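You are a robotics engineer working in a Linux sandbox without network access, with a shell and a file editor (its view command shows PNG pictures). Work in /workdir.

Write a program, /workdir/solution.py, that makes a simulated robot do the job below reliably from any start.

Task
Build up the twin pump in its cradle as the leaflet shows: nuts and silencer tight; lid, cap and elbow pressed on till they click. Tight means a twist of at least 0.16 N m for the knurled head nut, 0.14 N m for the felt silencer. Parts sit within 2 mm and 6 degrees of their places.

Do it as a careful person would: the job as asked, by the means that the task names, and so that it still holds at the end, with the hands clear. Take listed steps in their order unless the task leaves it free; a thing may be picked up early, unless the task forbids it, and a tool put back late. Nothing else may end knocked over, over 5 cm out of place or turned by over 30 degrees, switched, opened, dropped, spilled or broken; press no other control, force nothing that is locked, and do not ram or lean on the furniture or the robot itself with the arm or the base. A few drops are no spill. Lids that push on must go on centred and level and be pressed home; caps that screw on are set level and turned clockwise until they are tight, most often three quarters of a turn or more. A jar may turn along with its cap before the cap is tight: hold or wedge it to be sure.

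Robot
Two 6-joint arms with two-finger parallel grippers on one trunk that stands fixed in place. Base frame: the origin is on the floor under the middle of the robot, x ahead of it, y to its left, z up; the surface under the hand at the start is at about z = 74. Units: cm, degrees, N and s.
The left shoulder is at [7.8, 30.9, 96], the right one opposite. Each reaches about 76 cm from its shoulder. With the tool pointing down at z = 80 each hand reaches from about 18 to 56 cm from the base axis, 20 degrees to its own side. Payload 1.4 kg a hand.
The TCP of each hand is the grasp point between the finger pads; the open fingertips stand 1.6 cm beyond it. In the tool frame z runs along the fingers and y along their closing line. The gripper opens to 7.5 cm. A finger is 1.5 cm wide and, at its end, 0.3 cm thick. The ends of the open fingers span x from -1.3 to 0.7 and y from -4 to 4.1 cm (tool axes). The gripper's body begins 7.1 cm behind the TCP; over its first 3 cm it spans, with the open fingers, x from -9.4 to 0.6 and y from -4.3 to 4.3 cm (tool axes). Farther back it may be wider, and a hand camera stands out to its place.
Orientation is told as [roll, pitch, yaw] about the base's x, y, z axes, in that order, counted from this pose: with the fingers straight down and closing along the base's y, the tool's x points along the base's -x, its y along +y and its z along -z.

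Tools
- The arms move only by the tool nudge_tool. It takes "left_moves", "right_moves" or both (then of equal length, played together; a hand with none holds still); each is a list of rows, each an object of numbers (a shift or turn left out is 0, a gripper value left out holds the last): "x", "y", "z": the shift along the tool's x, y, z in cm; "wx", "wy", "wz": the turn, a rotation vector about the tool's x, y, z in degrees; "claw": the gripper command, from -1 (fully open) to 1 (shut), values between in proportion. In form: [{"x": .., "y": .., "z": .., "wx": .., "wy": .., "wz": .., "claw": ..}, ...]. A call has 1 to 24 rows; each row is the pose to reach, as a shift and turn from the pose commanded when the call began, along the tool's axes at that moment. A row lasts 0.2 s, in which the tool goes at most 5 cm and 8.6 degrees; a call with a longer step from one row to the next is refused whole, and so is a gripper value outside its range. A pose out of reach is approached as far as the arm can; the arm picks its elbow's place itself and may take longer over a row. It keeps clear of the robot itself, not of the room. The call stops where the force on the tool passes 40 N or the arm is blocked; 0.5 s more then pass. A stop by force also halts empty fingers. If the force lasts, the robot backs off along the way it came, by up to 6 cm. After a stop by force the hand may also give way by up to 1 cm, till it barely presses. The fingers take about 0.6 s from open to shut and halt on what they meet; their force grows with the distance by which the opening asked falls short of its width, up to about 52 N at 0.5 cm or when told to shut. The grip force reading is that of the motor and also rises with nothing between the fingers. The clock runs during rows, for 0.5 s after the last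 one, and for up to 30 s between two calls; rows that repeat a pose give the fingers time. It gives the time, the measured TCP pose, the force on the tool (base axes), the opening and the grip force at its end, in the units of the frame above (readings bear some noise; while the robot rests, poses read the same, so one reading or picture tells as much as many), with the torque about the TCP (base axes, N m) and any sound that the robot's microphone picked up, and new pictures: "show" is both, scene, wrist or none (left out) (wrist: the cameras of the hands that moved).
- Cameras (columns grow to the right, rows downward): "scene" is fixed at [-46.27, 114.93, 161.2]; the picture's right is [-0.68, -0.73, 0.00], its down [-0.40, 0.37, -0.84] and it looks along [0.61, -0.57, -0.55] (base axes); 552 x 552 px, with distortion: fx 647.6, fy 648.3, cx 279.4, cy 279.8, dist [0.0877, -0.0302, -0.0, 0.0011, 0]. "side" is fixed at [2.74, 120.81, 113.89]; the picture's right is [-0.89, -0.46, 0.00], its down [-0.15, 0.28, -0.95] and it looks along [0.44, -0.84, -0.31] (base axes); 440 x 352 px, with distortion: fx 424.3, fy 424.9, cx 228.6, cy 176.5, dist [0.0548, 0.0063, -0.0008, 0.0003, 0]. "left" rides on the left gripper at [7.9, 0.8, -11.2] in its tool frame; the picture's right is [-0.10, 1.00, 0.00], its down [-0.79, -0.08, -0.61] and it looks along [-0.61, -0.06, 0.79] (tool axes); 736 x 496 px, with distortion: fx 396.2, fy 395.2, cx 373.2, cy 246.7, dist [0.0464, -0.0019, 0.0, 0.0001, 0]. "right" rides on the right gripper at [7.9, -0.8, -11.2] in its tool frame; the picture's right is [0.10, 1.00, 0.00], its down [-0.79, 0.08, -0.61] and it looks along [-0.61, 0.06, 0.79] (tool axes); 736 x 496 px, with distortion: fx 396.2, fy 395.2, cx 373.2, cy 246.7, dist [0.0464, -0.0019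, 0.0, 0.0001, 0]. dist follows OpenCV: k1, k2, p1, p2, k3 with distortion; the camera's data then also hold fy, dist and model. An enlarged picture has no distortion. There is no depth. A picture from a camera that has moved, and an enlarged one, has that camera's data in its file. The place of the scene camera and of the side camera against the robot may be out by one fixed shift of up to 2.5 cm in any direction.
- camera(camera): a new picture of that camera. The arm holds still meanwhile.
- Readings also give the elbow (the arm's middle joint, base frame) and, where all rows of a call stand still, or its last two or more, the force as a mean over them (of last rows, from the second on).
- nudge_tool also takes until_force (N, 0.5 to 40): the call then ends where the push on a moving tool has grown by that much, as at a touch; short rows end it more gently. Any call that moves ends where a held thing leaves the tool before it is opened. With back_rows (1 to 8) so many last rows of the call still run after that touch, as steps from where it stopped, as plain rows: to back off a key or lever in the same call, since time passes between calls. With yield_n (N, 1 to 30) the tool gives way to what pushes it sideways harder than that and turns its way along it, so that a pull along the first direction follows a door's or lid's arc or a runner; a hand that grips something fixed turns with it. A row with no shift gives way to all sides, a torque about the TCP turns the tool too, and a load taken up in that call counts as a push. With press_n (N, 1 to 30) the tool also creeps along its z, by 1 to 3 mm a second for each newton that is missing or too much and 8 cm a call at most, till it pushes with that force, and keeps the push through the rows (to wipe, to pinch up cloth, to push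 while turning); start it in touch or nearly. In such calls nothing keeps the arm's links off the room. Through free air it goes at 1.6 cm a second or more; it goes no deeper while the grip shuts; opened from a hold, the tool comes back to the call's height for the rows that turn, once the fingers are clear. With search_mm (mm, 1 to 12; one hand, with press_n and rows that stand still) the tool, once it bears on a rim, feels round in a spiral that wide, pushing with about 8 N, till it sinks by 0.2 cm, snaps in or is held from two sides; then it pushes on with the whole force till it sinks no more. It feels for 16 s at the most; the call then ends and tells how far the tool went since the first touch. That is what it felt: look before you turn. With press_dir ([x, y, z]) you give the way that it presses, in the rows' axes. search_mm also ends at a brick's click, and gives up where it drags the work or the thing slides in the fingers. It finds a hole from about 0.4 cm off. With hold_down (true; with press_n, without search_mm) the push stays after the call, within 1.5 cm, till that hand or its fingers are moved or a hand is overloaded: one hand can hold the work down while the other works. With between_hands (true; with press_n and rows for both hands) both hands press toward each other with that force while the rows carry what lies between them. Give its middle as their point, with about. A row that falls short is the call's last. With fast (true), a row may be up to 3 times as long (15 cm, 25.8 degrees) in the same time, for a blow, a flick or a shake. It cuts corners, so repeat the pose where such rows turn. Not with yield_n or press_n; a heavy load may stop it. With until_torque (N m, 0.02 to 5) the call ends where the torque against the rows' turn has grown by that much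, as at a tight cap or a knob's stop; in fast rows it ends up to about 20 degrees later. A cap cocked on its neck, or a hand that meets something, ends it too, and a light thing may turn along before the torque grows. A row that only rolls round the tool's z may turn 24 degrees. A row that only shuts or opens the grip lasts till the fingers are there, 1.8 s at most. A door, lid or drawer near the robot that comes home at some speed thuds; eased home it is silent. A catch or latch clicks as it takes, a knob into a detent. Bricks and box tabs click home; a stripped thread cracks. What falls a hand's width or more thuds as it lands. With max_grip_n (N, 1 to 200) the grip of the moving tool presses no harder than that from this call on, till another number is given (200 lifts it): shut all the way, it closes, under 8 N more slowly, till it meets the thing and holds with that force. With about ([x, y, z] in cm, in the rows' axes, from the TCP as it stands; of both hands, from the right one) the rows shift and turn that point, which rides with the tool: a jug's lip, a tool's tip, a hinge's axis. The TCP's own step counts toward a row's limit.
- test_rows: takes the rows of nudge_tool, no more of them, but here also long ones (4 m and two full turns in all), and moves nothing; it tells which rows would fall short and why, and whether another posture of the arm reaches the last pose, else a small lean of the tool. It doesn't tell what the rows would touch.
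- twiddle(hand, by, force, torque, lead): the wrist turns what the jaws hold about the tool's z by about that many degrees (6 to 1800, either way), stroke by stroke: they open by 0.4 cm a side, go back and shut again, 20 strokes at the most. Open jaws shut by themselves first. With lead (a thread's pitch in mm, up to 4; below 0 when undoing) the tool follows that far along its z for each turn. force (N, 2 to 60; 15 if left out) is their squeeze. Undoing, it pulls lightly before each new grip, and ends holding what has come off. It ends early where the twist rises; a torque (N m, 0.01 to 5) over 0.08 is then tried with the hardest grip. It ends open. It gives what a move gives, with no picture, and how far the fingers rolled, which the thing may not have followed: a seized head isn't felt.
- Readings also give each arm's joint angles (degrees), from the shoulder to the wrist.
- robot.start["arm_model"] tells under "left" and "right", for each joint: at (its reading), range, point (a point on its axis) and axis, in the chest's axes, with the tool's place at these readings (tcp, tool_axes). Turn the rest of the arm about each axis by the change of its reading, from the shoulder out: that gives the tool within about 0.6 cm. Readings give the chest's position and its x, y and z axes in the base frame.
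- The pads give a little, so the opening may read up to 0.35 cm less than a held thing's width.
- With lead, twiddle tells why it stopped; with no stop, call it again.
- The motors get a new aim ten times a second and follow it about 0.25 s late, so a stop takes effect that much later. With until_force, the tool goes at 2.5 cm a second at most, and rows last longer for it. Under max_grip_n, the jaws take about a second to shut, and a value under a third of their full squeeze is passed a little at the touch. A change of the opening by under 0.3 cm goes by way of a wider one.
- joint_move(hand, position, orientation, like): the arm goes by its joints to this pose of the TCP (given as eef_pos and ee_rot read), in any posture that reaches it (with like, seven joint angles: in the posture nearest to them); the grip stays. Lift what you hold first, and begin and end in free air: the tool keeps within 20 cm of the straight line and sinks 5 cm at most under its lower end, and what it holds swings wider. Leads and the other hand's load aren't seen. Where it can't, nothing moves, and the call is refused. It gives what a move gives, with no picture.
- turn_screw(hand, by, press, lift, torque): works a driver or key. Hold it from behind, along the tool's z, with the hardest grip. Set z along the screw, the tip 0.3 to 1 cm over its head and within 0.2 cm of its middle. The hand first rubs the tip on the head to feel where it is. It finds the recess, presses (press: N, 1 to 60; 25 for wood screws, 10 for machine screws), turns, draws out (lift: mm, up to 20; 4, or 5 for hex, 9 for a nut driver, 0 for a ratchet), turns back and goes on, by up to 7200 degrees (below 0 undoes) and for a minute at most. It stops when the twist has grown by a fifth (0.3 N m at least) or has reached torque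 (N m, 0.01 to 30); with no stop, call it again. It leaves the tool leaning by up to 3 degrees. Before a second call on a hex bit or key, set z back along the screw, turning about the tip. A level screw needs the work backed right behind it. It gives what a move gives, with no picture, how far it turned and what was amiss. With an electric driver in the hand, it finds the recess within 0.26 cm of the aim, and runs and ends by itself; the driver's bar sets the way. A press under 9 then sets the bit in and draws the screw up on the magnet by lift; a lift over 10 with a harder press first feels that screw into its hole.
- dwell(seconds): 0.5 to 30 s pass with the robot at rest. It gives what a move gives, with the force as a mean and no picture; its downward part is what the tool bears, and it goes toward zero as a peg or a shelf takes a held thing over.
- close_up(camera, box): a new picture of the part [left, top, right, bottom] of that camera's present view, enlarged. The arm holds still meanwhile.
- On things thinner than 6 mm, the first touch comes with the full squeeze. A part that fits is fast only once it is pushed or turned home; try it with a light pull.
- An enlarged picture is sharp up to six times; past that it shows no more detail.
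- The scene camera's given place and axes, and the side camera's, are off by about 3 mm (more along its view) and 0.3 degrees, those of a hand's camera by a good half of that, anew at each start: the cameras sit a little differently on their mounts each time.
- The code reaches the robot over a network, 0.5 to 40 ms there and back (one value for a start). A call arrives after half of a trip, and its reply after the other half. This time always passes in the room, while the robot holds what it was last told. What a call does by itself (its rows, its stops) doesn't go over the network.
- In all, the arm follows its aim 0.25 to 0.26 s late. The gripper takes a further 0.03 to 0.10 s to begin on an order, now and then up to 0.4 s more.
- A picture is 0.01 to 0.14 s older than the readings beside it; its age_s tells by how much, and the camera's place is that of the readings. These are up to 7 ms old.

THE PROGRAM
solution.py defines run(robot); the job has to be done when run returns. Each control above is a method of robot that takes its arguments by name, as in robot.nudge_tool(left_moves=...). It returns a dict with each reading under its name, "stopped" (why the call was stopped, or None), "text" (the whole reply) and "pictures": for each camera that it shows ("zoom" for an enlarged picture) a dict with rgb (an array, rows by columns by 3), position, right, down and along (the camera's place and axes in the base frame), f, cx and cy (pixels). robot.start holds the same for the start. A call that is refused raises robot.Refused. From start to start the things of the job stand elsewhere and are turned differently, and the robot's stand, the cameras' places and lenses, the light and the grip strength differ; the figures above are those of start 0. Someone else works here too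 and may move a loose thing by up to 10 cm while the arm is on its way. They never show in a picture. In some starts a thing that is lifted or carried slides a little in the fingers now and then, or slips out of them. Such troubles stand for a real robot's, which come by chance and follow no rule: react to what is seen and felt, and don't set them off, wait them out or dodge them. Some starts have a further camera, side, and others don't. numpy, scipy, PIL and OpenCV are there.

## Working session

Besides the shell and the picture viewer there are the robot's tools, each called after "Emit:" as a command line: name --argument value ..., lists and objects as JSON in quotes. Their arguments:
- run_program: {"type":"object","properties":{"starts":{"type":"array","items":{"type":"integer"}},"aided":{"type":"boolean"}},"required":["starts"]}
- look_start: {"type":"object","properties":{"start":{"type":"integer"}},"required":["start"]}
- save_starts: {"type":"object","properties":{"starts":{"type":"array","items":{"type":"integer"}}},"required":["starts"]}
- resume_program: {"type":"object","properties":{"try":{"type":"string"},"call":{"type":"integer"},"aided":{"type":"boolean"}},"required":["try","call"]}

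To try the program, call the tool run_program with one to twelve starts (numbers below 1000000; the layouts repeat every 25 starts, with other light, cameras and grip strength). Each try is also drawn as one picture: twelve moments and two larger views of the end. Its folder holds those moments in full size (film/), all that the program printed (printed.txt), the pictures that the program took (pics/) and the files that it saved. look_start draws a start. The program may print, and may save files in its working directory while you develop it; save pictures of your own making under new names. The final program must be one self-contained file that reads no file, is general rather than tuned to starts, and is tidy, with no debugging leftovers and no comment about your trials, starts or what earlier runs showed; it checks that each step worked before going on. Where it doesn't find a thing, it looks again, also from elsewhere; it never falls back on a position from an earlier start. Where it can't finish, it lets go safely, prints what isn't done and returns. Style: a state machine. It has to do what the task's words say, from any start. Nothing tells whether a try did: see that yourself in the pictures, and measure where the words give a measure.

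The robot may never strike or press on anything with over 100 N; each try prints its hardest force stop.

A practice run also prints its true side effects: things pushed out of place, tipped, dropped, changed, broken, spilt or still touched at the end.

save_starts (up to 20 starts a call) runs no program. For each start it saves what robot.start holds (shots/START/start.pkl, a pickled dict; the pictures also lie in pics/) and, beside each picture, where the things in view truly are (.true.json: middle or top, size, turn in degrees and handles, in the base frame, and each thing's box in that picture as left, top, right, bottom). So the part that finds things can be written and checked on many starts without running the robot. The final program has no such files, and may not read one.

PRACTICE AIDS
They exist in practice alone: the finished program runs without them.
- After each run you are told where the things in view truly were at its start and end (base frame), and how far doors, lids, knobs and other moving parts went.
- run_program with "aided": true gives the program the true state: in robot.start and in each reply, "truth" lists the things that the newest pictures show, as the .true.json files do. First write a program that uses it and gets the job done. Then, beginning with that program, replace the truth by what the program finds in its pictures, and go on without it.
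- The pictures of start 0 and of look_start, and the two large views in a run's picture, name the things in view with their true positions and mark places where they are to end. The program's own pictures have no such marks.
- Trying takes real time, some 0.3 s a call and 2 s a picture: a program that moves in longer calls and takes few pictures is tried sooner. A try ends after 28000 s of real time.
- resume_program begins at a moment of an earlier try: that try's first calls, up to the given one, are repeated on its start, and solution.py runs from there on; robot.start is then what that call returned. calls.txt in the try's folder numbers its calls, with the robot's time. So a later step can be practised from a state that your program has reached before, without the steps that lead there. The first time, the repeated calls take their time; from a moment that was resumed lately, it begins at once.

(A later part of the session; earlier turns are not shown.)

```bash
cd /workdir && cat src/g_hand.py
```

```text
# ---------------------------------------------------------------- looking and handling

class Trouble(Exception):
    """A step did not go as planned."""


def withdrawn(tools, straight, rise):
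    """Tool poses lifted by `rise`: straight up for the first stretch, then also back along the fingers."""
    back = UP - tools[..., :3, 2]
    lifted = np.array(tools)
    lifted[..., :3, 3] += min(rise, straight) * UP + max(rise - straight, 0) * back / back[..., 2:]
    return lifted


class Hand(Arm):
    """An arm at work on the bench."""

    CLEAR = 8.5
    RAKE_WIDTH, RAKE_PUSH, SCREW_PUSH = 1.0, 6.0, 3.0
    FIRM, TIGHT = 0.37, 0.48
    RAKES = np.array([leaning(sway, tilt) @ turn([0, 0, roll]) for sway in (-40, -15, 0, 15, 40)
                      for tilt in (-20, 0, 15, 30, 40, 45, 50, 55, 60, 64) for roll in (-90, -65, -45, -28, 0, 28, 45, 65, 90)])

    def __init__(self, robot, side, bench):
        super().__init__(robot, side, bench.gauge)
        self.bench, self.other = bench, None
        self.lens = View(robot.start["pictures"][side])
        self.part = self.grasp = self.hold = None
        self.random = np.random.default_rng(0)

    # -- getting about

    def bulk(self):
        """The room that this arm takes up."""
        centres = np.r_[carry(self.tool, hand_balls(self.side, self.width)[0]), self.chain.forward(self.joints)[0][2:]]
        shape = Shape().solid((centres[:, None] + 4.5 * np.r_[np.eye(3), -np.eye(3)]).reshape(-1, 3))
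        return shape.prism(circle(7, self.chain.foot[:2], 8), 86, 125)

    def obstacles(self, without=None):
        return self.bench.obstacles(without).add(self.other.bulk())

    def travel(self, joints, width=None):
        """Goes to a posture by a clear way. The fingers first go to `width`, where nothing is in their way."""
        obstacles = self.obstacles()
        if width is not None and abs(width - self.width) > 0.2:
            if min(Space(self, obstacles, each).gaps(self.joints[None])[0] for each in np.linspace(self.width, width, 4)) < 0.5:
                self.back_off()
            self.grip(width)
        load = carry(self.hold, self.part.kind.bulk) if self.part else None
        path = Space(self, obstacles, self.width, load).route(self.joints, joints)
        if path is None:
            raise Trouble("no clear way")
        if not self.follow(path, 3.0 if self.part else 4.0):
            raise Trouble("the arm was stopped on its way")
        if self.astray:
            self.regain()

    def slide(self, goal, pace=1.5, **options):
        if not self.glide(goal, pace, **options):
            raise Trouble("the hand met something")

    def park(self):
        sign = self.chain.sign
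        joints = self.joints_for(pose([22, -52 * sign, 102], leaning(-50 * sign, 5)))
        if np.abs(joints - self.joints).max() > 8:
            self.travel(joints)

    def rate(self, tools, width, obstacles, straight, rise, need=0.3):
        """The cost of working at each of these poses and of leaving it upward; infinite if that can't be done."""
        costs, space = np.zeros(len(tools)), Space(self, obstacles, width)
        heights = np.linspace(0, rise, int(rise / 2.2) + 2)
        postures = [self.joints_for(withdrawn(tools, straight, height)) for height in heights]
        slack = np.min([self.slack(joints) for joints in postures], 0)
        costs += np.where(slack > 2, 0.1 * np.maximum(12 - slack, 0) + 0.003 * np.abs(postures[0][:, 5]), np.inf)
        narrowest = np.full(len(tools), 1.2)
        for joints in postures:
            alive = np.flatnonzero(np.isfinite(costs) & (narrowest > need))
            if len(alive):
                narrowest[alive] = np.minimum(narrowest[alive], space.gaps(joints[alive], 1.2, graze=2.0))
        return np.where(narrowest > need, costs + 2 * (1.2 - narrowest), np.inf)

    def pick_costs(self, kind, grasp, poses, obstacles):
        """For each pose of a part, the cost of the best way to reach it with this grasp, and that way."""
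        ways = poses[:, None] @ kind.alike(np.eye(4))
        costs = self.rate(grasp.tool(ways.reshape(-1, 4, 4)), grasp.wide, obstacles, 1.5, self.CLEAR).reshape(len(poses), -1)
        return costs.min(1), ways[np.arange(len(poses)), costs.argmin(1)]

    def hook(self, part, shift, obstacles, shunned):
        """The best way to set a fingertip behind an edge of a part to rake it along, and its cost.

        Ways like the `shunned` ones cost more.
        """
        kind, ahead, level = part.kind, unit(shift), part.level
        rotations = turn([0, 0, heading(part.place - self.chain.foot)]) @ self.RAKES
        points, fingers = finger_ends(self.RAKE_WIDTH) @ rotations.transpose(0, 2, 1), rotations[:, :, 2]
        lows = points[..., 2].min(1)

        def section(dip):
            """What of the fingers lies within `dip` of their lowest point: its middle, and its outline about that."""
            under = np.where(points[..., 2:] < lows[:, None, None] + dip, points, np.nan)
            middles = np.c_[(np.nanmax(under, 1) + np.nanmin(under, 1))[:, :2] / 2, lows + dip]
            return middles, np.nan_to_num((under - middles[:, None]) * [1, 1, 0])

        fronts = [middles @ ahead + (outlines @ ahead).max(1) for middles, outlines in map(section, (0.1, 0.6))]
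        slopes = np.degrees(np.arctan2(0.5, fronts[1] - fronts[0]))
        tilts = np.degrees(np.arccos(-fingers[:, 2]))
        costs = 0.02 * tilts + 0.12 * np.maximum(35 - slopes, 0) + 0.003 * (1 + unit(fingers * [1, 1, 0]) @ ahead) * tilts ** 2
        for hook in shunned:
            costs += 3 * (Rotation.from_matrix(hook.tool(level)[:3, :3].T @ rotations).magnitude() < 0.35)
        dips = [min(0.6, kind.rim - 0.1)]
        middles, outlines = section(dips[0])
        behind = kind.extent(-ahead @ level[:3, :3], (outlines @ level[:3, :3])[..., :2]).max(1) + 0.15
        places, totals = [level[:3, 3] - behind[:, None] * ahead + kind.rim * UP - middles], [costs]
        for x, y, radius in kind.holes:
            dips.append(min(0.6 * radius, 0.6))
            middles, outlines = section(dips[-1])
            places.append(carry(level, [x, y, kind.rim]) - middles)
            totals.append(np.where(np.linalg.norm(outlines, axis=2).max(1) < radius, costs + (1 if radius > 0.4 else 4), np.inf))
        tools = np.tile(np.eye(4), (len(places) * len(rotations), 1, 1))
        tools[:, :3, :3], tools[:, :3, 3] = np.tile(rotations, (len(places), 1, 1)), np.concatenate(places)
        totals = np.concatenate(totals)
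        for share, rise in ((0, self.CLEAR), (1, self.CLEAR), (0.5, 1.0)):
            totals[totals > 14] = np.inf
            alive = np.flatnonzero(np.isfinite(totals))
            if not len(alive):
                return np.inf, None
            totals[alive] += self.rate(pose(share * shift) @ tools[alive], self.RAKE_WIDTH, obstacles, 1.5, rise, 0.5) / 3
        best = np.argmin(totals)
        edge, way = divmod(best, len(rotations))
        return totals[best], Grasp(inverse(tools[best]) @ level, self.RAKE_WIDTH, round(tilts[way]), dips[edge], 0.0)

    def outlooks(self, count=200):
        """Random postures high over the table."""
        draws = self.random.uniform([20, -80, 90, -10, -115], [62, 80, 112, 55, 115], (8 * count, 5))
        joints = self.joints_for(np.array([
            pose(self.chain.foot * [1, 1, 0] + far * level_dir(swing) + z * UP, leaning(swing, tilt) @ turn([0, 0, roll]))
            for far, swing, z, tilt, roll in draws]))
        joints = joints[self.slack(joints) > 6]
        gaps, heights = Space(self, self.obstacles(), self.OPEN).room(joints, 4.0)
        return joints[(gaps > 3.5) & (heights > 12)][:count]

    def sees(self, joints, points, blinds, far=52.0):
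        """For each posture, how steeply the camera sees each point; 0 where it doesn't see it well."""
        cover, values = self.cover(), []
        for camera in self.true(joints) @ self.mount:
            seen = carry(inverse(camera), points)
            good = Bench.well_seen(self.lens, camera, points, far) & self.lens.holds(self.lens.project(seen), 35)
            good[good] = ~cover.hides(np.zeros(3), seen[good], 0.5) & ~blinds.hides(camera[:3, 3], points[good], 0.8)
            values.append(good * ((camera[2, 3] - points[:, 2]) / np.linalg.norm(seen, axis=1)) ** 2)
        return np.array(values)

    # -- looking

    def cover(self, load=True):
        """What the hand puts before its camera, in the camera's frame."""
        shape = Shape().add(hand_cover(self.width), inverse(self.mount))
        return shape.add(self.part.kind.shape, inverse(self.mount) @ self.hold) if self.part and load else shape

    def zoom(self, points, sharpness=55.0):
        return self.close_up(self.lens, carry(inverse(self.camera), points), sharpness)

    def find_mount(self):
        """Finds how the camera sits on the hand, from the fingers at two openings."""
        doubt = adjoint(self.mount) @ spread(0.12, 0.25) @ adjoint(self.mount).T
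        for width in (2.6, self.OPEN):
            self.grip(width, 3)
            fit = Fit(self.picture(), finger_shape(self.side, self.width), inverse(self.mount), doubt).run(2, 500)
            if fit.score > 0.4:
                self.mount, doubt = inverse(fit.pose), fit.left

    def sight(self, view, shape, where, own, cover, on_pump=False, keep=2, tries=800):
        """Fits a shape that should stand at `where`, give or take `own` and what the gauge leaves open."""
        rows = -adjoint(inverse(where) @ self.tool) @ self.sensitivity(self.links)
        if on_pump:
            rows[:, Gauge.PUMP] = adjoint(inverse(where) @ self.gauge.pump)
        doubt = rows @ self.gauge.doubt @ rows.T + own
        return Fit(view, shape, inverse(self.camera) @ where, doubt, cover).run(keep, tries), rows

    def trust(self, fit, rows):
        self.gauge.learn(rows, fit.doubt, fit.offset, fit.left)

    def see_pump(self, view, extra=None, keep=2, tries=800):
        """Sets the gauge by the pump in this picture. True if the pump showed well enough."""
        cover = self.cover()
        if extra:
            cover.add(extra.kind.shape, inverse(self.camera) @ self.gauge.pump @ extra.pose)
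        fit, rows = self.sight(view, self.bench.assembly(), self.gauge.pump, spread(0.01, 0.05), cover, True, keep, tries)
        if fit.score > 0.55 and fit.count > 90:
            self.trust(fit, rows)
            return True
        return False

    def coloured(self, view, kind, fit, groups=None):
        """Tells whether enough of a fitted part shows, and in the colours of its kind."""
        blinds = self.bench.blinds() if groups is None else Shape()
        hidden = self.bench.mask(view, self.camera, blinds.add(self.cover(), self.camera))
        return fit.count > 25 and kind.paint.match(view, fit.pose[None], hidden, groups)[0][0] > 0.6

    def see_part(self, part, doubt):
        """Measures a loose part anew from close by. True if it is there."""
        kind = part.kind
        view = self.zoom(carry(part.pose, kind.hull * [1 + 2 * doubt / kind.radius, 1 + 2 * doubt / kind.radius, 1]))
        cover = self.cover().add(self.bench.obstacles(part), inverse(self.camera))
        own = spread([doubt, doubt, 0.04], [0.25, 0.25, 8 * doubt if kind.period else 0.1])
        fit, rows = self.sight(view, kind.shape, part.level, own, cover)
        if fit.score < 0.55 or not self.coloured(view, kind, fit):
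            return False
        self.trust(fit, rows)
        part.pose, part.rank = self.camera @ fit.pose, fit.score
        return True

    def see_seated(self, part, sharpness=40.0):
        """Measures how a part sits on the pump, near where it should. True if it shows there."""
        kind = part.kind
        view = self.zoom(carry(self.gauge.pump @ part.pose, kind.hull * max(2.6 / kind.radius, 1)), sharpness)
        self.see_pump(view, part)
        cover = self.cover().add(self.bench.assembly(part), inverse(self.camera) @ self.gauge.pump)
        doubt = spread([0.08, 0.08, 0.3], [1.5, 1.5, 2.0 if kind.period else 0.1])
        fit, _ = self.sight(view, kind.shape, self.gauge.pump @ part.pose, doubt, cover, True)
        if fit.score < 0.55 or not self.coloured(view, kind, fit, 1):
            return False
        part.pose = inverse(self.gauge.pump) @ self.camera @ fit.pose
        return True

    @property
    def holds(self):
        return self.part is not None and abs(self.width - self.grasp.width + 0.15) < 0.45

    def feel_hold(self):
        if not self.holds:
            raise Trouble("the %s is not in the fingers" % self.part.kind.name)

    def see_hold(self, view):
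        """Measures how the part lies in the fingers. Raises Trouble if it isn't there."""
        kind, cover = self.part.kind, self.cover(load=False).add(self.bench.assembly(), inverse(self.camera) @ self.gauge.pump)
        self.feel_hold()
        lever = adjoint(inverse(self.hold) @ pose([0, 0, 1.0]))

        def fitted(shift, swing, tries):
            doubt = lever @ spread([shift, 0.04, shift], [0.8, swing, 0.8]) @ lever.T
            return Fit(view, kind.shape, inverse(self.mount) @ self.hold, doubt, cover).run(2, tries)
        fit = fitted(0.1, 1.5, 300)
        if fit.score < 0.78:
            slid = fitted(0.5, 9.0, 1500)
            if slid.score > max(fit.score + 0.08, 0.65) and slid.count > 0.75 * fit.count:
                fit = slid
        if fit.score < 0.45:
            raise Trouble("the %s doesn't show in the fingers" % kind.name)
        self.hold = self.mount @ fit.pose

    # -- handling loose parts

    def pick(self, part, grasp):
        """From above a part that has just been measured, takes it and lifts it clear."""
        straight = 1.5 if part.rest else 0.5
        self.slide(withdrawn(grasp.tool(part.pose), straight, min(grasp.depth + 0.8, 4.0)), 2.0)
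        if not self.see_part(part, 0.2):
            raise Trouble("the %s is no longer there" % part.kind.name)
        self.slide(withdrawn(grasp.tool(part.pose), straight, 0.5), 1.0)
        self.seize(part, grasp, part.pose)
        self.bench.loose.remove(part)
        self.leave(straight, self.CLEAR, 1.5)
        self.feel_hold()

    def seize(self, part, grasp, where):
        """With the fingers about a part, brings them to their place and shuts them."""
        goal, nip = grasp.tool(where), (0, 0, 1.0)
        self.settle(shifted(goal, 0.3 * UP), nip, 0.08, 0.2, 1.5, 4)
        self.settle(goal, nip, 0.1, 0.08, 1.5, 3)
        hold = grasp.aside @ inverse(self.tool) @ where
        self.grip(grasp.width + 0.5)
        self.grip(0.0)
        if abs(self.width - grasp.width + 0.15) > 0.4:
            self.grip(grasp.wide)
            raise Trouble("the fingers missed the %s" % part.kind.name)
        hold[1, :] = grasp.hold[1, :]
        self.part, self.grasp = part, grasp.swayed(0)
        self.hold = pose(hold[:3, 3], Rotation.from_matrix(hold[:3, :3]).as_matrix())

    def leave(self, straight, rise, pace=2.0):
        """Lifts the hand clear."""
        tool = self.tool
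        bend = withdrawn(tool, straight, min(straight, rise))
        self.follow(self.eased(np.r_[between(tool, bend), between(bend, withdrawn(tool, straight, rise))]), pace)

    def back_off(self):
        """Takes the hand up out of whatever it was at; empty fingers open first."""
        self.relax()
        if self.part is None:
            self.grip(min(max(self.width + 1.2, 2.5), self.OPEN), 2)
        tool = self.tool
        over_pump = self.gauge.pump_origin is not None and norm((tool - self.gauge.pump)[:2, 3]) < 12.5
        rise = (BED + 25 if over_pump else TABLE + self.CLEAR + 2) - tool[2, 3]
        if rise > 0.5:
            self.leave(20 if over_pump else 1.5, rise, 1.2)

    def lift_off(self, part):
        """Lifts the open fingers straight up from a part on the pump, till they are above it and above the studs."""
        top = BED + max(part.place[2] + part.kind.height, 18.3)
        self.leave(20, top + 2.2 - carry(self.tool, self.TIPS)[2], 1.3)

    def put(self, where):
        """Sets the held part down on the table."""
        part, kind = self.part, self.part.kind
        self.travel(self.joints_for(withdrawn(where @ inverse(self.hold), 1.5, self.CLEAR)))
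        self.slide(withdrawn(where @ inverse(self.hold), 1.5, 1.5), 2.0)
        self.see_hold(self.zoom(carry(self.tool @ self.hold, kind.hull)))
        goal = where @ inverse(self.hold)
        self.settle(shifted(goal, 0.6 * UP), self.hold[:3, 3], 0.3, 0.2, 0.8, 4)
        self.touch_down(goal)
        self.bear(-2.0 * UP, self.hold[:3, 3])
        self.relax()
        part.pose, part.rest = self.tool @ self.hold, 0.0
        part.pose = part.level
        self.bench.loose.append(part)
        self.grip(self.grasp.loose, 2)
        self.grip(self.grasp.wide)
        self.part = None
        self.leave(1.5, self.CLEAR)

    def drag(self, part, hook, shift):
        """From above a part, sets a fingertip behind one of its edges and rakes it in for as long as it follows."""
        self.slide(withdrawn(hook.tool(part.pose), 1.5, 2.0), 2.0)
        self.see_part(part, 0.2)
        goal, ahead, stride = hook.tool(part.pose), unit(shift), 0.15 + 2 * hook.depth
        self.settle(shifted(goal, (hook.depth + 0.35) * UP), self.TIPS, 0.08, 0.2, 2.5, 6)
        self.touch_down(goal)
        self.bear(-self.RAKE_PUSH / 2 * UP, self.TIPS)
        start, origin, touch = self.tool, part.place, carry(inverse(hook.hold), self.TIPS)
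        for gone in np.arange(stride, norm(shift) + 0.8 + stride, stride):
            before = carry(self.tool, self.TIPS)
            pulled = self.glide(shifted(start, gone * ahead), 0.5, push=self.RAKE_PUSH)
            tips = carry(self.tool, self.TIPS)
            part.pose = shifted(part.pose, 0.8 * (tips - before) * [1, 1, 0])
            seen = self.see_part(part, 0.5)
            if not pulled or (part.place - origin) @ ahead > norm(shift) - 0.3:
                break
            if seen and (tips - carry(part.pose, touch)) @ ahead > stride:
                break
        self.relax()
        self.leave(1.5, self.CLEAR)

    def sink(self, depth, owed):
        """Aims the tool lower by `depth`, and makes up what is `owed` sideways and in turn. Returns how far it sank.

        What the move leaves open is written back to `owed`.
        """
        before, point = self.tool, self.hold[:3, 3] if self.part else (0, 0, 1.5)
        owed[2] = -depth
        change = self.best_change(owed, point, np.array([0.05, 0.05, 0.08, 0.8, 0.8, 0.6]))
        owed -= self.rates(point) @ change
        way, lag = np.sign(change), self.aim - self.joints
        self.send(self.short_rows([self.aim + change + np.where(way * lag < 0.15, self.leads(way) - lag, 0)]))
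        return (carry(before, point) - carry(self.tool, point))[2]

    def touch_down(self, goal):
        """Lowers the tool in short steps till it rests on something near this pose."""
        short, owed = 0.0, np.zeros(6)
        for _ in range(12):
            height = (self.tool - goal)[2, 3]
            depth = np.clip(0.6 * height, 0.15, 0.4)
            short = max(short + depth - self.sink(depth, owed) - 0.03, 0)
            if short > 0.2 and height < 0.6 or short > 0.6 or height < -0.7:
                return

    # -- fitting

    def line_up(self, seat, height):
        """Brings the held part exactly over its seat, by pictures of both."""
        kind = self.part.kind
        for _ in range(4):
            if norm(turn_of(inverse(self.grasp.hold) @ self.hold)) > 14:
                raise Trouble("the %s lies askew in the fingers" % kind.name)
            spot = self.gauge.pump @ seat
            self.settle(shifted(spot, height * UP) @ inverse(self.hold), self.hold[:3, 3], 0.05, 0.15, 0.8, 6)
            before = inverse(self.gauge.pump) @ self.tool @ self.hold
            view = self.zoom(np.r_[carry(self.tool @ self.hold, kind.hull), carry(spot, kind.hull)], 42.0)
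            self.see_hold(view)
            if not (self.see_pump(view) or self.see_pump(self.picture())):
                raise Trouble("the pump doesn't show under the %s" % kind.name)
            after = inverse(self.gauge.pump) @ self.tool @ self.hold
            if np.linalg.norm(carry(after, kind.bulk[[0, -1]]) - carry(before, kind.bulk[[0, -1]]), axis=1).max() < 0.2:
                break
        self.settle(shifted(self.gauge.pump @ seat, height * UP) @ inverse(self.hold), self.hold[:3, 3], 0.05, 0.2, 0.8, 5)

    def over(self, seat):
        """How high the held part is over its seat."""
        return (self.tool @ self.hold - self.gauge.pump @ seat)[2, 3]

    def enter(self, seat, depth, limit):
        """Lowers the held part till it is `depth` over its seat, clicks, or withstands a push of `limit` newtons."""
        clicks, short, force, owed = self.clicks, 0.0, 0.0, np.zeros(6)
        while self.over(seat) > depth and force < limit and self.clicks == clicks:
            height = self.over(seat)
            if short < 0.35:
                down = min(0.25 if height > self.part.kind.lead - 0.4 else 0.6, max(height - max(depth, 0), 0) + 0.2)
                if height > self.part.kind.lead + 0.05:
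                    owed = self.miss(self.gauge.pump @ seat @ inverse(self.hold), self.hold[:3, 3])
                short = max(short + down - self.sink(down, owed) - 0.05, 0)
            else:
                force = max(force + 2.0, 5.0)
                self.bear(-force * UP, self.hold[:3, 3])
                if height - self.over(seat) > 0.3 and self.over(seat) > 0.6:
                    self.relax()
                    short = force = 0.0
            self.feel_hold()
        self.relax()

    # -- screwing

    def free_to_turn(self, hold, width, poses, obstacles):
        """For each pose of a part that is held so, whether the hand can stand there with ease."""
        tools = poses @ inverse(hold)
        return (self.rate(tools, width, obstacles, 20, 1.0, 0.1) < 3.2) & (self.joints_for(tools)[:, 2] > Chain.BEND + 28)

    def stroke_plan(self, kind, spot, obstacles):
        """The grasp that turns a part farthest at this spot, and the yaws at which a stroke begins and ends."""
        yaws = heading(spot[:3, 3] - self.chain.foot) + np.arange(130, -131, -5.0)
        poses, best = upright_poses(spot[None, :3, 3], yaws, spot[2, 3]), (0, None, 0, 0)
        for grasp in kind.grasps((13, 8, 20, 28)):
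            free = self.free_to_turn(grasp.hold, grasp.wide, poses, obstacles)
            for first, last in np.flatnonzero(np.diff(np.r_[False, free, False])).reshape(-1, 2):
                if last - first > best[0] + 3:
                    best = last - first, grasp, yaws[first], yaws[last - 1]
        if best[0] < 8:
            raise Trouble("no room to turn the %s" % kind.name)
        return best[1:]

    def yaw_at(self, spot, hold):
        """The yaw of a part held so, counted on from the arm's heading without a jump."""
        ahead = heading(spot[:3, 3] - self.chain.foot)
        return ahead + wrap(yaw_of(self.tool @ hold) - ahead)

    def swing(self, spot, hold, yaw, pace, **options):
        """Turns the hand about the upright line through the spot. False if it was stopped."""
        now = self.yaw_at(spot, hold)
        poses = upright_poses(spot[None, :3, 3], np.linspace(now, yaw, int(abs(yaw - now) / 3) + 2)[1:], spot[2, 3])
        return self.follow(self.joints_for(poses @ inverse(hold)), pace, fast=pace > 4, **options)

    @property
    def twist(self):
        """The clockwise torque that the hand puts on what it holds, friction included."""
        return self.reply[self.side + "_ft_torque"][2]

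    def wind(self, spot, hold, end, pace):
        """One clockwise stroke as far as the yaw `end`. True if the part has become tight on the way.

        The twist that counts as tight leaves room for the friction that the reading includes.
        """
        if self.swing(spot, hold, end, pace, push=self.SCREW_PUSH, until_torque=0.25) and self.twist < self.FIRM:
            return False
        stride, firm = 4.0, 0
        for _ in range(14):
            yaw = self.yaw_at(spot, hold)
            if yaw < end - 9:
                break
            self.swing(spot, hold, yaw - stride, 3.0, push=self.SCREW_PUSH)
            stride, firm = np.clip(yaw - self.yaw_at(spot, hold) + 1.5, 4.0, 6.0), firm + (self.twist > self.FIRM)
            if self.twist > self.TIGHT or firm > 5:
                return True
        return False
```

```bash
cd /workdir && cat src/c_parts_kinds.py src/f_bench.py
```

```text
def dots(z, *points):
    """Points at one height, each with its mirror images about both axes."""
    return at_height(np.unique([(sx * x, sy * y) for x, y in points for sx in (-1, 1) for sy in (-1, 1)], axis=0), z)


def hoop(radius, z, centre=(0, 0), count=12):
    return at_height(circle(radius, centre, count), z)


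def surroundings(points, height, colour="mat"):
    """The paint group that asks for this colour all round a thing."""
    return colour, 0.85, at_height(points[:, :2], 0), at_height(points[:, :2], height)


class Kind:
    """One kind of part.

    period: the turn after which it looks the same, 0 if it is round.
    grips: for each closing line, its yaw against the part's y, the part's width along it, its middle,
        and how far above the part's foot the fingertips stay.
    lead: how far above its seat it first meets the pump.
    fastening: what makes it fast, if anything: "click" or "screw".
    rests: the heights over the table at which it may lie.
    rim: the height of the edge behind which a finger can rake it in; None if it would fall over.
    holes: x, y and radius of the holes in its top that take a fingertip's corner.
    """

    def __init__(self, name, shape, paint, period, grips, lead, fastening=None, rests=(0.0,), rim=None, holes=()):
        self.name, self.shape, self.paint, self.period = name, shape, paint, period
        self.grips, self.lead, self.fastening, self.rests = grips, lead, fastening, rests
        self.rim, self.holes = rim, holes
        corners = np.concatenate([solid.corners for solid in shape.solids])
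        self.hull = corners[ConvexHull(corners).vertices]
        self.height = corners[:, 2].max()
        self.radius = np.linalg.norm(corners[:, :2], axis=1).max()
        low, high = corners.min(0), corners.max(0)
        lattice = np.array(list(itertools.product(*(np.linspace(a, b, int((b - a) / 1.6) + 2) for a, b in zip(low, high)))))
        radial = np.linalg.norm(lattice[:, :2], axis=1, keepdims=True)
        self.bulk = np.c_[lattice[:, :2] * np.minimum(self.radius / np.maximum(radial, 1e-6), 1), lattice[:, 2]]

    def alike(self, where):
        """All poses in which the part lies as it does in this one."""
        return np.array([where @ pose(yaw=yaw) for yaw in np.arange(0, 360, self.period or 15)])

    def extent(self, direction, starts=np.zeros(2)):
        """How far the part's outline lies from these points, in a level direction of its own frame."""
        planes = ConvexHull(self.hull[:, :2]).equations
        planes = planes[planes[:, :2] @ direction[:2] > 0.05]
        return ((-planes[:, 2] - starts @ planes[:, :2].T) / (planes[:, :2] @ direction[:2])).min(-1)

    def grasps(self, tilts):
        """The ways to hold the part with the tool leaning by these angles about its closing line."""
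        found = []
        for (yaw, width, middle, floor), tilt in itertools.product(self.grips, tilts):
            for way in (0, 180) if self.period == 360 else (0,):
                rotation = leaning(yaw + way, tilt)
                nip = rotation @ [0.55 * np.clip(tilt / 25, -1, 1), 0, 1.5]
                tool = pose([-nip[0], middle - nip[1], floor - tip_corners(rotation)[:, 2].min()], rotation)
                found.append(Grasp(inverse(tool), width, tilt, self.height - floor))
        return found


def tip_corners(rotations, width=0.0):
    """From the TCP to the outer corners of the fingers' ends, in base axes."""
    corners = np.array([(x, y * (width / 2 + 0.3), z) for x, z in ((0.6, 1.5), (-0.8, 1.35)) for y in (-1, 1)])
    return corners @ np.swapaxes(rotations, -1, -2)


def finger_ends(width):
    """Points along the edges of the fingers' ends, in the tool frame."""
    loops = [np.array([(0.63, 0.6 * outer, -0.4), (0.6, 0.3 * outer, 1.5), (0.6, 0, 1.5), (0.6, 0.3 * outer, 1.5),
                       (-0.8, 0.3 * outer, 1.35), (-2.1, 0.6 * outer, -0.4)]) for outer in (0, 1)]
    points = np.concatenate([np.linspace(a, b, int(norm(b - a) / 0.07) + 1) for loop in loops for a, b in zip(loop, loop[1:])])
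    return np.r_[points + [0, width / 2, 0], points * [1, -1, 1] - [0, width / 2, 0]]


class Grasp:
    """A way to hold a part: `hold` is the part's pose in the tool frame, `depth` how far the fingers reach down it.

    With `sway`, the tool comes at the part leaning toward one finger, and the part squares up as the fingers shut.
    """

    def __init__(self, hold, width, tilt, depth, play=1.5, sway=0.0):
        self.hold, self.width, self.tilt, self.depth, self.sway = hold, width, tilt, depth, sway
        self.wide, self.loose = min(width + play, 7.5), width + 0.6
        self.aside = swung(np.array([0, 0, 1.3]), [sway, 0, 0])

    def swayed(self, sway):
        return Grasp(self.hold, self.width, self.tilt, self.depth, sway=sway)

    def tool(self, where):
        """The tool's pose at the part."""
        return pose(UP * np.radians(abs(self.sway)) * (self.wide / 2 - 0.4)) @ where @ inverse(self.hold) @ self.aside


class Part:
    def __init__(self, kind, where, rest=0.0, rank=1.0):
        self.kind, self.pose, self.rest, self.rank = kind, where, rest, rank

    @property
    def place(self):
        return self.pose[:3, 3]

    @property
    def level(self):
        """Its pose, set flat on what it rests on."""
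        return pose([*self.place[:2], TABLE + self.rest], yaw=yaw_of(self.pose))

    @property
    def fixture(self):
        """The holder or the stand that it rests on, if any."""
        return {PIPE: HOLDER, GASKET: STAND}.get(self.kind) if self.rest else None

    def body(self):
        """Its solids together with those of its fixture."""
        return Shape().add(self.kind.shape).add(self.fixture or Shape(), pose(-self.rest * UP))


AROUND_PLAN = dots(0, (5.1, 0), (5.1, 1.6), (3.6, 3.5), (1.8, 3.5), (0, 3.5))
HEAD_FACE = dots(2.2, (2.4, 0), (3.7, 1.9), (2.0, 2.2), (2.5, 1.0))
STUD_HOLES = [(x, 0, 0.33) for x in STUDS]
HEAD_HOLES = [(0, -1.6, 0.5), (0, 1.2, 0.5)] + STUD_HOLES
BRASS_PORT = ("yellow", 0.45, hoop(0.62, 2.15, (0, -1.6), 8), hoop(0.35, 2.1, (0, -1.6), 8), hoop(0.8, 2.2, (0, -1.6), 8))

CAPACITOR = Kind("capacitor", capacitor_shape(),
                 Paint(("dark", 0.75, hoop(0.7, 6.4)), ("not dark", 0.6, hoop(1.3, 6.35), hoop(1.5, 5.5)),
                       surroundings(circle(2.1, corners=12), 6.3)),
                 0, [(0, 3.0, 0, 3.6)], 2.22)
LID = Kind("lid", lid_shape(),
           Paint(("yellow", 0.9, dots(1.08, (0, 0), (1.2, 1.5), (1.3, 0), (0, 1.6))),
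                 surroundings(dots(0, (2.2, 0), (2.2, 1.4), (1.1, 2.5), (0, 2.5)), 1.08, "not yellow")),
           180, [(0, 4.0, 0, 0.15), (90, 3.4, 0, 0.15)], 0.5, "click", rim=1.08)
CAP = Kind("cap", cap_shape(),
           Paint(("plain", 0.85, np.r_[hoop(0.6, 1.9), hoop(1.35, 1.9)]), ("dark", 0.5, hoop(1.35, 1.9)),
                 surroundings(circle(2.4, corners=12), 1.9)),
           0, [(0, 3.55, 0, 0.4)], 1.48, "click", rim=1.88)
SLEEVE = Kind("sleeve", sleeve_shape(),
              Paint(("dark", 0.7, hoop(2.4, 3.2, count=16), hoop(2.35, 2.0, count=16)),
                    surroundings(circle(3.1, corners=16), 3.2)),
              0, [(0, 5.0, 0, 1.0)], 2.6, rim=3.2, holes=[(0, 0, 2.3)])
PLATE = Kind("valve plate", plate_shape(),
             Paint(("light", 0.85, dots(0.98, (2.3, 0), (3.7, 1.9), (2.0, 2.2), (0.7, 2.1))),
                   ("not yellow", 0.95, dots(0.98, (0.6, 1.6), (0, 2.2), (0, 1.0))), surroundings(AROUND_PLAN, 0.98)),
             180, [(0, 5.6, 0, 0.15)], 4.36, rim=0.98, holes=STUD_HOLES)
REED = Kind("reed valve", reed_shape(),
            Paint(("blue", 0.75, dots(0.77, (0, 0), (0.45, 0.2), (1.45, 0.2))),
                  surroundings(dots(0, (2.3, 0), (1.4, 1.2)), 0.77, "not blue")),
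            180, [(90, 3.41, 0, 0.08), (0, 1.2, 0, 0.24)], 0.72, rim=0.77)
GASKET = Kind("gasket", gasket_shape(),
              Paint(("red", 0.85, dots(0.29, (0, 2.3), (1.8, 2.3), (3.4, 1.7), (3.4, 0.9))),
                    ("not red", 0.9, dots(0.29, (1.5, 1.0), (0, 0))), surroundings(AROUND_PLAN, 0.29, "not red")),
              180, [(0, 5.6, 0, -0.1)], 3.42, rests=(1.7, 0.0), rim=0.29)
BLACK_HEAD = Kind("black head", head_shape(),
                  Paint(("dark", 0.85, HEAD_FACE), BRASS_PORT, surroundings(AROUND_PLAN, 2.19)),
                  360, [(0, 5.6, 0, 0.6)], 3.12, rim=2.19, holes=HEAD_HOLES)
SILVER_HEAD = Kind("silver head", head_shape(),
                   Paint(("light", 0.8, HEAD_FACE), BRASS_PORT, surroundings(AROUND_PLAN, 2.19)),
                   360, [(0, 5.6, 0, 0.6)], 3.12, rim=2.19, holes=HEAD_HOLES)
NUT = Kind("nut", nut_shape(),
           Paint(("plain", 0.8, hoop(0.68, 1.4, count=8)), surroundings(circle(1.6, corners=10), 1.4)),
           0, [(0, 2.06, 0, 0.35)], 1.02, "screw", rim=1.4, holes=[(0, 0, 0.32)])
ELBOW = Kind("elbow", elbow_shape(),
             Paint(("yellow", 0.7, dots(2.73, (0.4, 0.4), (0, 0))),
                   ("blue", 0.45, *([(x, y, z) for x, z in circle(0.7, (0, 2.02), 8)[1:4]] for y in (-1.8, -2.0, -2.2))),
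                   surroundings(dots(0, (1.4, 0), (1.3, 1.3)), 2.73, "not yellow")),
             360, [(90, 1.556, 0, 1.1), (0, 2.9, -0.67, 1.1)], 0.73, "click")
SILENCER = Kind("silencer", silencer_shape(),
                Paint(("paper", 0.8, hoop(0.7, 5.6, count=8)), ("dark", 0.7, hoop(1.45, 5.4)),
                      surroundings(circle(2.2, corners=12), 5.4, "not dark")),
                0, [(0, 3.22, 0, 3.2)], 0.72, "screw")
PIPE = Kind("pipe", pipe_shape(),
            Paint(("copper", 0.75, dots(3.6, (0, 0), (0, 1.2), (0, 2.4), (0, 3.6))),
                  ("not copper", 0.9, dots(3.6, (0, 5.6), (1.1, 0), (1.1, 1.8)))),
            180, [(90, 0.93, 0, 2.3)], 0.86, rests=(0.3,))
KINDS = (GASKET, PIPE, BLACK_HEAD, SILVER_HEAD, PLATE, LID, SILENCER, CAPACITOR, SLEEVE, ELBOW, REED, CAP, NUT)

CRADLE_PAINT = Paint(("copper", 0.4, dots(0.77, (5.8, 0), (5.8, 3), (5.8, 8.5), (4, 10.5), (1.5, 10.5))),
                     ("not mat", 0.9, dots(10.7, (0, 6), (3, 4.5), (3, 7.5), (0, 0))),
                     ("not copper", 0.95, dots(0, (7.5, 0), (7.5, 5), (7.5, 10), (0, 12.3), (4, 12.3))))
LEAFLET_RIM = np.array([(0, y, 1.0) for y in range(-20, 21, 4)] + [(14.9, y, 27.0) for y in range(-20, 21, 4)]
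                       + [(14.9 * k / 8, y, 1 + 26 * k / 8) for k in range(1, 8) for y in (-21, 21)])
TRUNK = Shape().prism(outline(24.5, 87, 0, (4.2, 0)), 79.3, 86.2)
LEAFLET, HOLDER = leaflet_shape(), holder_shape()
STAND = Shape().prism(outline(12.4, 9.4), 0, 0.7).prism(outline(6.5, 3.4), 0, 1.65)


# ---------------------------------------------------------------- what stands on the table

def upright_poses(places, yaws, z):
    """Level poses at each of the places with each of the yaws."""
    poses = np.array([pose([0, 0, z], yaw=yaw) for yaw in yaws])[None].repeat(len(places), 0)
    poses[..., :2, 3] = np.asarray(places)[:, None, :2]
    return poses.reshape(-1, 4, 4)


class Bench:
    """What is known of the table: the pump with its fitted parts, the loose parts and the furniture."""

    NEAR_EDGE = 16.5
    BARE_PUMP = pump_shape()

    def __init__(self, gauge):
        self.gauge = gauge
        self.loose, self.fitted, self.fixtures = [], [], []
        self.leaflets = self.votes = None

    # -- the pump and the furniture

    def find_pump(self, view, camera):
        """Looks for the cradle anywhere on the table. Returns the fit of the pump, or None."""
        poses = inverse(camera) @ upright_poses(np.mgrid[25:70, -60:60].reshape(2, -1).T, [0], BED)
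        match, shown = CRADLE_PAINT.match(view, poses)
        best = np.argmax(match * (shown > 0.6))
        fit = Fit(view, self.BARE_PUMP, poses[best], spread([1.5, 1.5, 1.0], [1.0, 1.0, 3.0])).run()
        return fit if match[best] > 0.55 and fit.score > 0.55 else None

    def place_pump(self, where):
        self.gauge.place_pump(pose([*where[:2, 3], BED], yaw=yaw_of(where)))
        places = np.mgrid[16:32:1.0, -48:49:1.5].reshape(2, -1).T + where[:2, 3]
        self.leaflets = upright_poses(places, range(-12, 13, 3), TABLE)
        self.votes = np.zeros(len(self.leaflets))

    def note_leaflet(self, view, camera, cover):
        """Adds up, for each place where the leaflet may stand, how well its rim fits this picture."""
        hidden = self.mask(view, camera, Shape().add(cover, camera), 25.0)
        inward = unit(np.clip(LEAFLET_RIM, [0.6, -20, 2], [14.3, 20, 26]) - LEAFLET_RIM)
        poses = inverse(camera) @ self.leaflets
        for points, gain, loss in ((LEAFLET_RIM + 0.9 * inward, 1, 1), (LEAFLET_RIM - 1.1 * inward, -1, 0)):
            seen = points @ poses[:, :3, :3].transpose(0, 2, 1) + poses[:, None, :3, 3]
            pixels = view.project(seen)
            cells = pixels.clip(0, view.size - 1).astype(int)
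            shown = view.holds(pixels) & (seen[..., 2] > 5) & ~hidden[cells[..., 1], cells[..., 0]]
            paper = view.colour("paper", pixels)
            self.votes += (shown * (gain * paper - loss * (1 - paper))).sum(1)

    def furniture(self):
        """The robot's trunk, the wall, the rails at the table's ends and the leaflet."""
        shape = Shape().add(TRUNK)
        if self.leaflets is None:
            return shape
        x, y = self.gauge.pump[:2, 3]
        shape.prism(outline(4, 300, 0, (x + 49, y)), TABLE, 200)
        for end in (y - 66, y + 67):
            shape.prism(outline(80, 6, 0, (x + 12, end)), TABLE, TABLE + 5)
            shape.prism(outline(10, 8, 0, (x + 45, end)), TABLE, 200)
        likely = self.leaflets[self.votes >= self.votes.max() - 3]
        corners = LEAFLET.solids[0].corners
        return shape.solid(np.concatenate([carry(where, corners) for where in likely[::len(likely) // 40 + 1]]))

    def assembly(self, without=None):
        """The pump with the parts fitted so far, in its own frame."""
        shape = Shape().add(self.BARE_PUMP)
        for part in self.fitted:
            if part is not without:
                shape.add(part.kind.shape, part.pose)
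        return shape

    def obstacles(self, without=None):
        shape = self.furniture()
        if self.leaflets is None:
            return shape.prism(outline(70, 200, 0, (55, 0)), TABLE, TABLE + 19)
        shape.add(self.assembly(without), self.gauge.pump, edges=False)
        for fixture, where in self.fixtures:
            shape.add(fixture, where, edges=False)
        for part in self.loose:
            if part is not without:
                shape.add(part.kind.shape, part.pose, edges=False)
        return shape

    def blinds(self):
        """What may hide loose parts."""
        return self.furniture().add(self.assembly(), self.gauge.pump, edges=False)

    def floor(self, spacing):
        """A grid over the table top that is within reach, and which of its points are free of furniture."""
        x, y = self.gauge.pump[:2, 3]
        grid = np.stack(np.meshgrid(np.arange(self.NEAR_EDGE + 1, x + 42, spacing), np.arange(y - 60, y + 61, spacing),
                                    [TABLE], indexing="ij"), -1)[:, :, 0]
        reach = np.hypot(grid[..., 0] - 6, np.abs(grid[..., 1]) - 30)
        return grid, (reach < 79) & (np.abs(carry(inverse(self.gauge.pump), grid)[..., :2]) > [6.5, 11.3]).any(-1)

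    # -- loose parts

    @staticmethod
    def mask(view, camera, blinds, depth=None):
        """The pixels at which something stands before the table."""
        columns, rows = np.meshgrid(*(np.arange(0, count, 4) + 1.5 for count in view.size))
        rays = view.rays(np.c_[columns.ravel(), rows.ravel()]) @ camera[:3, :3].T
        if depth is None:
            depth = ((camera[2, 3] - TABLE - 0.1) / np.maximum(-rays[:, 2], 0.2))[:, None]
        hidden = blinds.hides(camera[:3, 3], camera[:3, 3] + rays * depth, 0.12).reshape(columns.shape)
        return cv2.dilate(hidden.astype(np.uint8), np.ones((2, 2))).repeat(4, 0).repeat(4, 1) > 0

    @staticmethod
    def well_seen(lens, camera, points, far=55.0):
        """Which of these points lie in the picture, near enough and steeply enough below the camera."""
        seen = carry(inverse(camera), points)
        distance = np.linalg.norm(seen, axis=-1)
        steep = camera[2, 3] - points[..., 2] > np.minimum(0.012 * distance, 0.55) * distance
        return (seen[..., 2] > 4) & lens.holds(lens.project(seen)) & (distance < far) & steep

    def candidates(self, view, camera, hidden, kind, rest):
        """Poses at which the colours of this kind show, the best first."""
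        spacing = 0.3 if kind.radius < 3 else 0.45
        grid, free = self.floor(spacing)
        colour, probes, _ = kind.paint.groups[0]
        tops = grid + UP * (rest + probes[0, :, 2].mean())
        free &= self.well_seen(view, camera, tops)
        pixels = view.project(carry(inverse(camera), tops[free]))
        cells = pixels.astype(int)
        coloured = np.zeros(free.shape, np.uint8)
        coloured[free] = (view.colour(colour, pixels) > 0.5) & ~hidden[cells[:, 1], cells[:, 0]]
        away = cv2.distanceTransform(1 - coloured, cv2.DIST_L2, 3) * spacing
        hollow = kind in (SLEEVE, GASKET)
        poses = upright_poses(grid[free & (away < (2.6 if hollow else 0.5))], range(0, kind.period or 1, 15), TABLE + rest)
        match, shown = kind.paint.match(view, inverse(camera) @ poses, hidden)
        match *= (shown > 0.65) * (0.9 + 0.1 * shown)
        order = np.argsort(-match)[:(match > 0.72).sum()]
        return poses[order]

    def scan(self, view, camera, cover, kinds):
        """Brings the list of loose parts up to date with a picture, looking for parts of these kinds."""
        hidden = self.mask(view, camera, self.blinds().add(cover, camera))
        eye, found, explained = camera[:3, 3], [], Shape()
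        for part in self.loose:
            if part.kind not in kinds:
                explained.add(part.body(), part.pose, edges=False)
        for kind, rest in [(kind, rest) for kind in KINDS if kind in kinds for rest in kind.rests]:
            poses = self.candidates(view, camera, hidden, kind, rest)
            for _ in range(6):
                rays = poses[:, :3, 3] + UP * kind.height - eye
                poses = poses[~explained.hides(eye, eye + rays * (TABLE - eye[2]) / rays[:, 2:], 0.2)]
                if not len(poses):
                    break
                for part in self.identify(view, camera, cover, hidden, Part(kind, poses[0], rest)):
                    found.append(part)
                    explained.add(part.body(), part.pose, edges=False)
                poses = poses[np.linalg.norm(poses[:, :2, 3] - poses[0, :2, 3], axis=1) > 0.6 * kind.radius + 0.6]
        for part in list(self.loose):
            if part not in found and self.should_show(view, camera, hidden, part):
                self.loose.remove(part)
        ranked = sorted(dict.fromkeys(found + self.loose), key=lambda part: -part.rank)
        self.loose = []
        for part in ranked:
            if all(norm((part.place - other.place)[:2]) > 0.55 * max(part.kind.radius, other.kind.radius) + 0.7
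                   for other in self.loose):
                self.loose.append(part)

    def identify(self, view, camera, cover, hidden, part):
        """The part that truly lies near this supposed one, in a list; the list is empty if there is none."""
        kind, distance = part.kind, norm(part.place - camera[:3, 3])
        worth = 1 / (1 + (distance / 70) ** 2)
        for known in self.loose:
            turned = abs(wrap(yaw_of(known.pose) - yaw_of(part.pose), kind.period)) if kind.period else 0
            if known.kind is kind and norm(known.place - part.place) < 1.0 and turned < 15 and known.rank > 0.8 * worth:
                return [known]
        doubt = spread([0.35, 0.35, 0.12], [0.5, 0.5, 8 if kind.period else 0.1])
        fit = Fit(view, kind.shape, inverse(camera) @ part.pose, doubt, cover).run(1, 400)
        match = kind.paint.match(view, fit.pose[None], hidden)[0][0]
        part.pose, part.rank = camera @ fit.pose, fit.score * match * worth
        return [part] if fit.score > 0.62 and match > 0.75 else []

    def should_show(self, view, camera, hidden, part):
        """Tells whether nothing keeps this part from showing in the picture, and yet its colours don't."""
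        corners = carry(part.pose, part.kind.hull)
        others = Shape()
        for other in self.loose:
            if other is not part:
                others.add(other.kind.shape, other.pose, edges=False)
        if not self.well_seen(view, camera, corners, 45).all() or others.hides(camera[:3, 3], corners, 0.5).any():
            return False
        near = upright_poses(part.place[:2] + np.mgrid[-1:1.1:0.25, -1:1.1:0.25].reshape(2, -1).T,
                             [yaw_of(part.pose)], part.place[2])
        match, shown = part.kind.paint.match(view, inverse(camera) @ near, hidden)
        return shown.min() > 0.95 and match.max() < 0.6

    def note_fixtures(self):
        """The pipe's holder and the gaskets' stands stay where these parts were first seen."""
        for part in self.loose:
            if part.fixture:
                self.fixtures = [(shape, where) for shape, where in self.fixtures if norm((where[:3, 3] - part.place)[:2]) > 4]
                self.fixtures.append((part.fixture, shifted(part.level, -part.rest * UP)))
```

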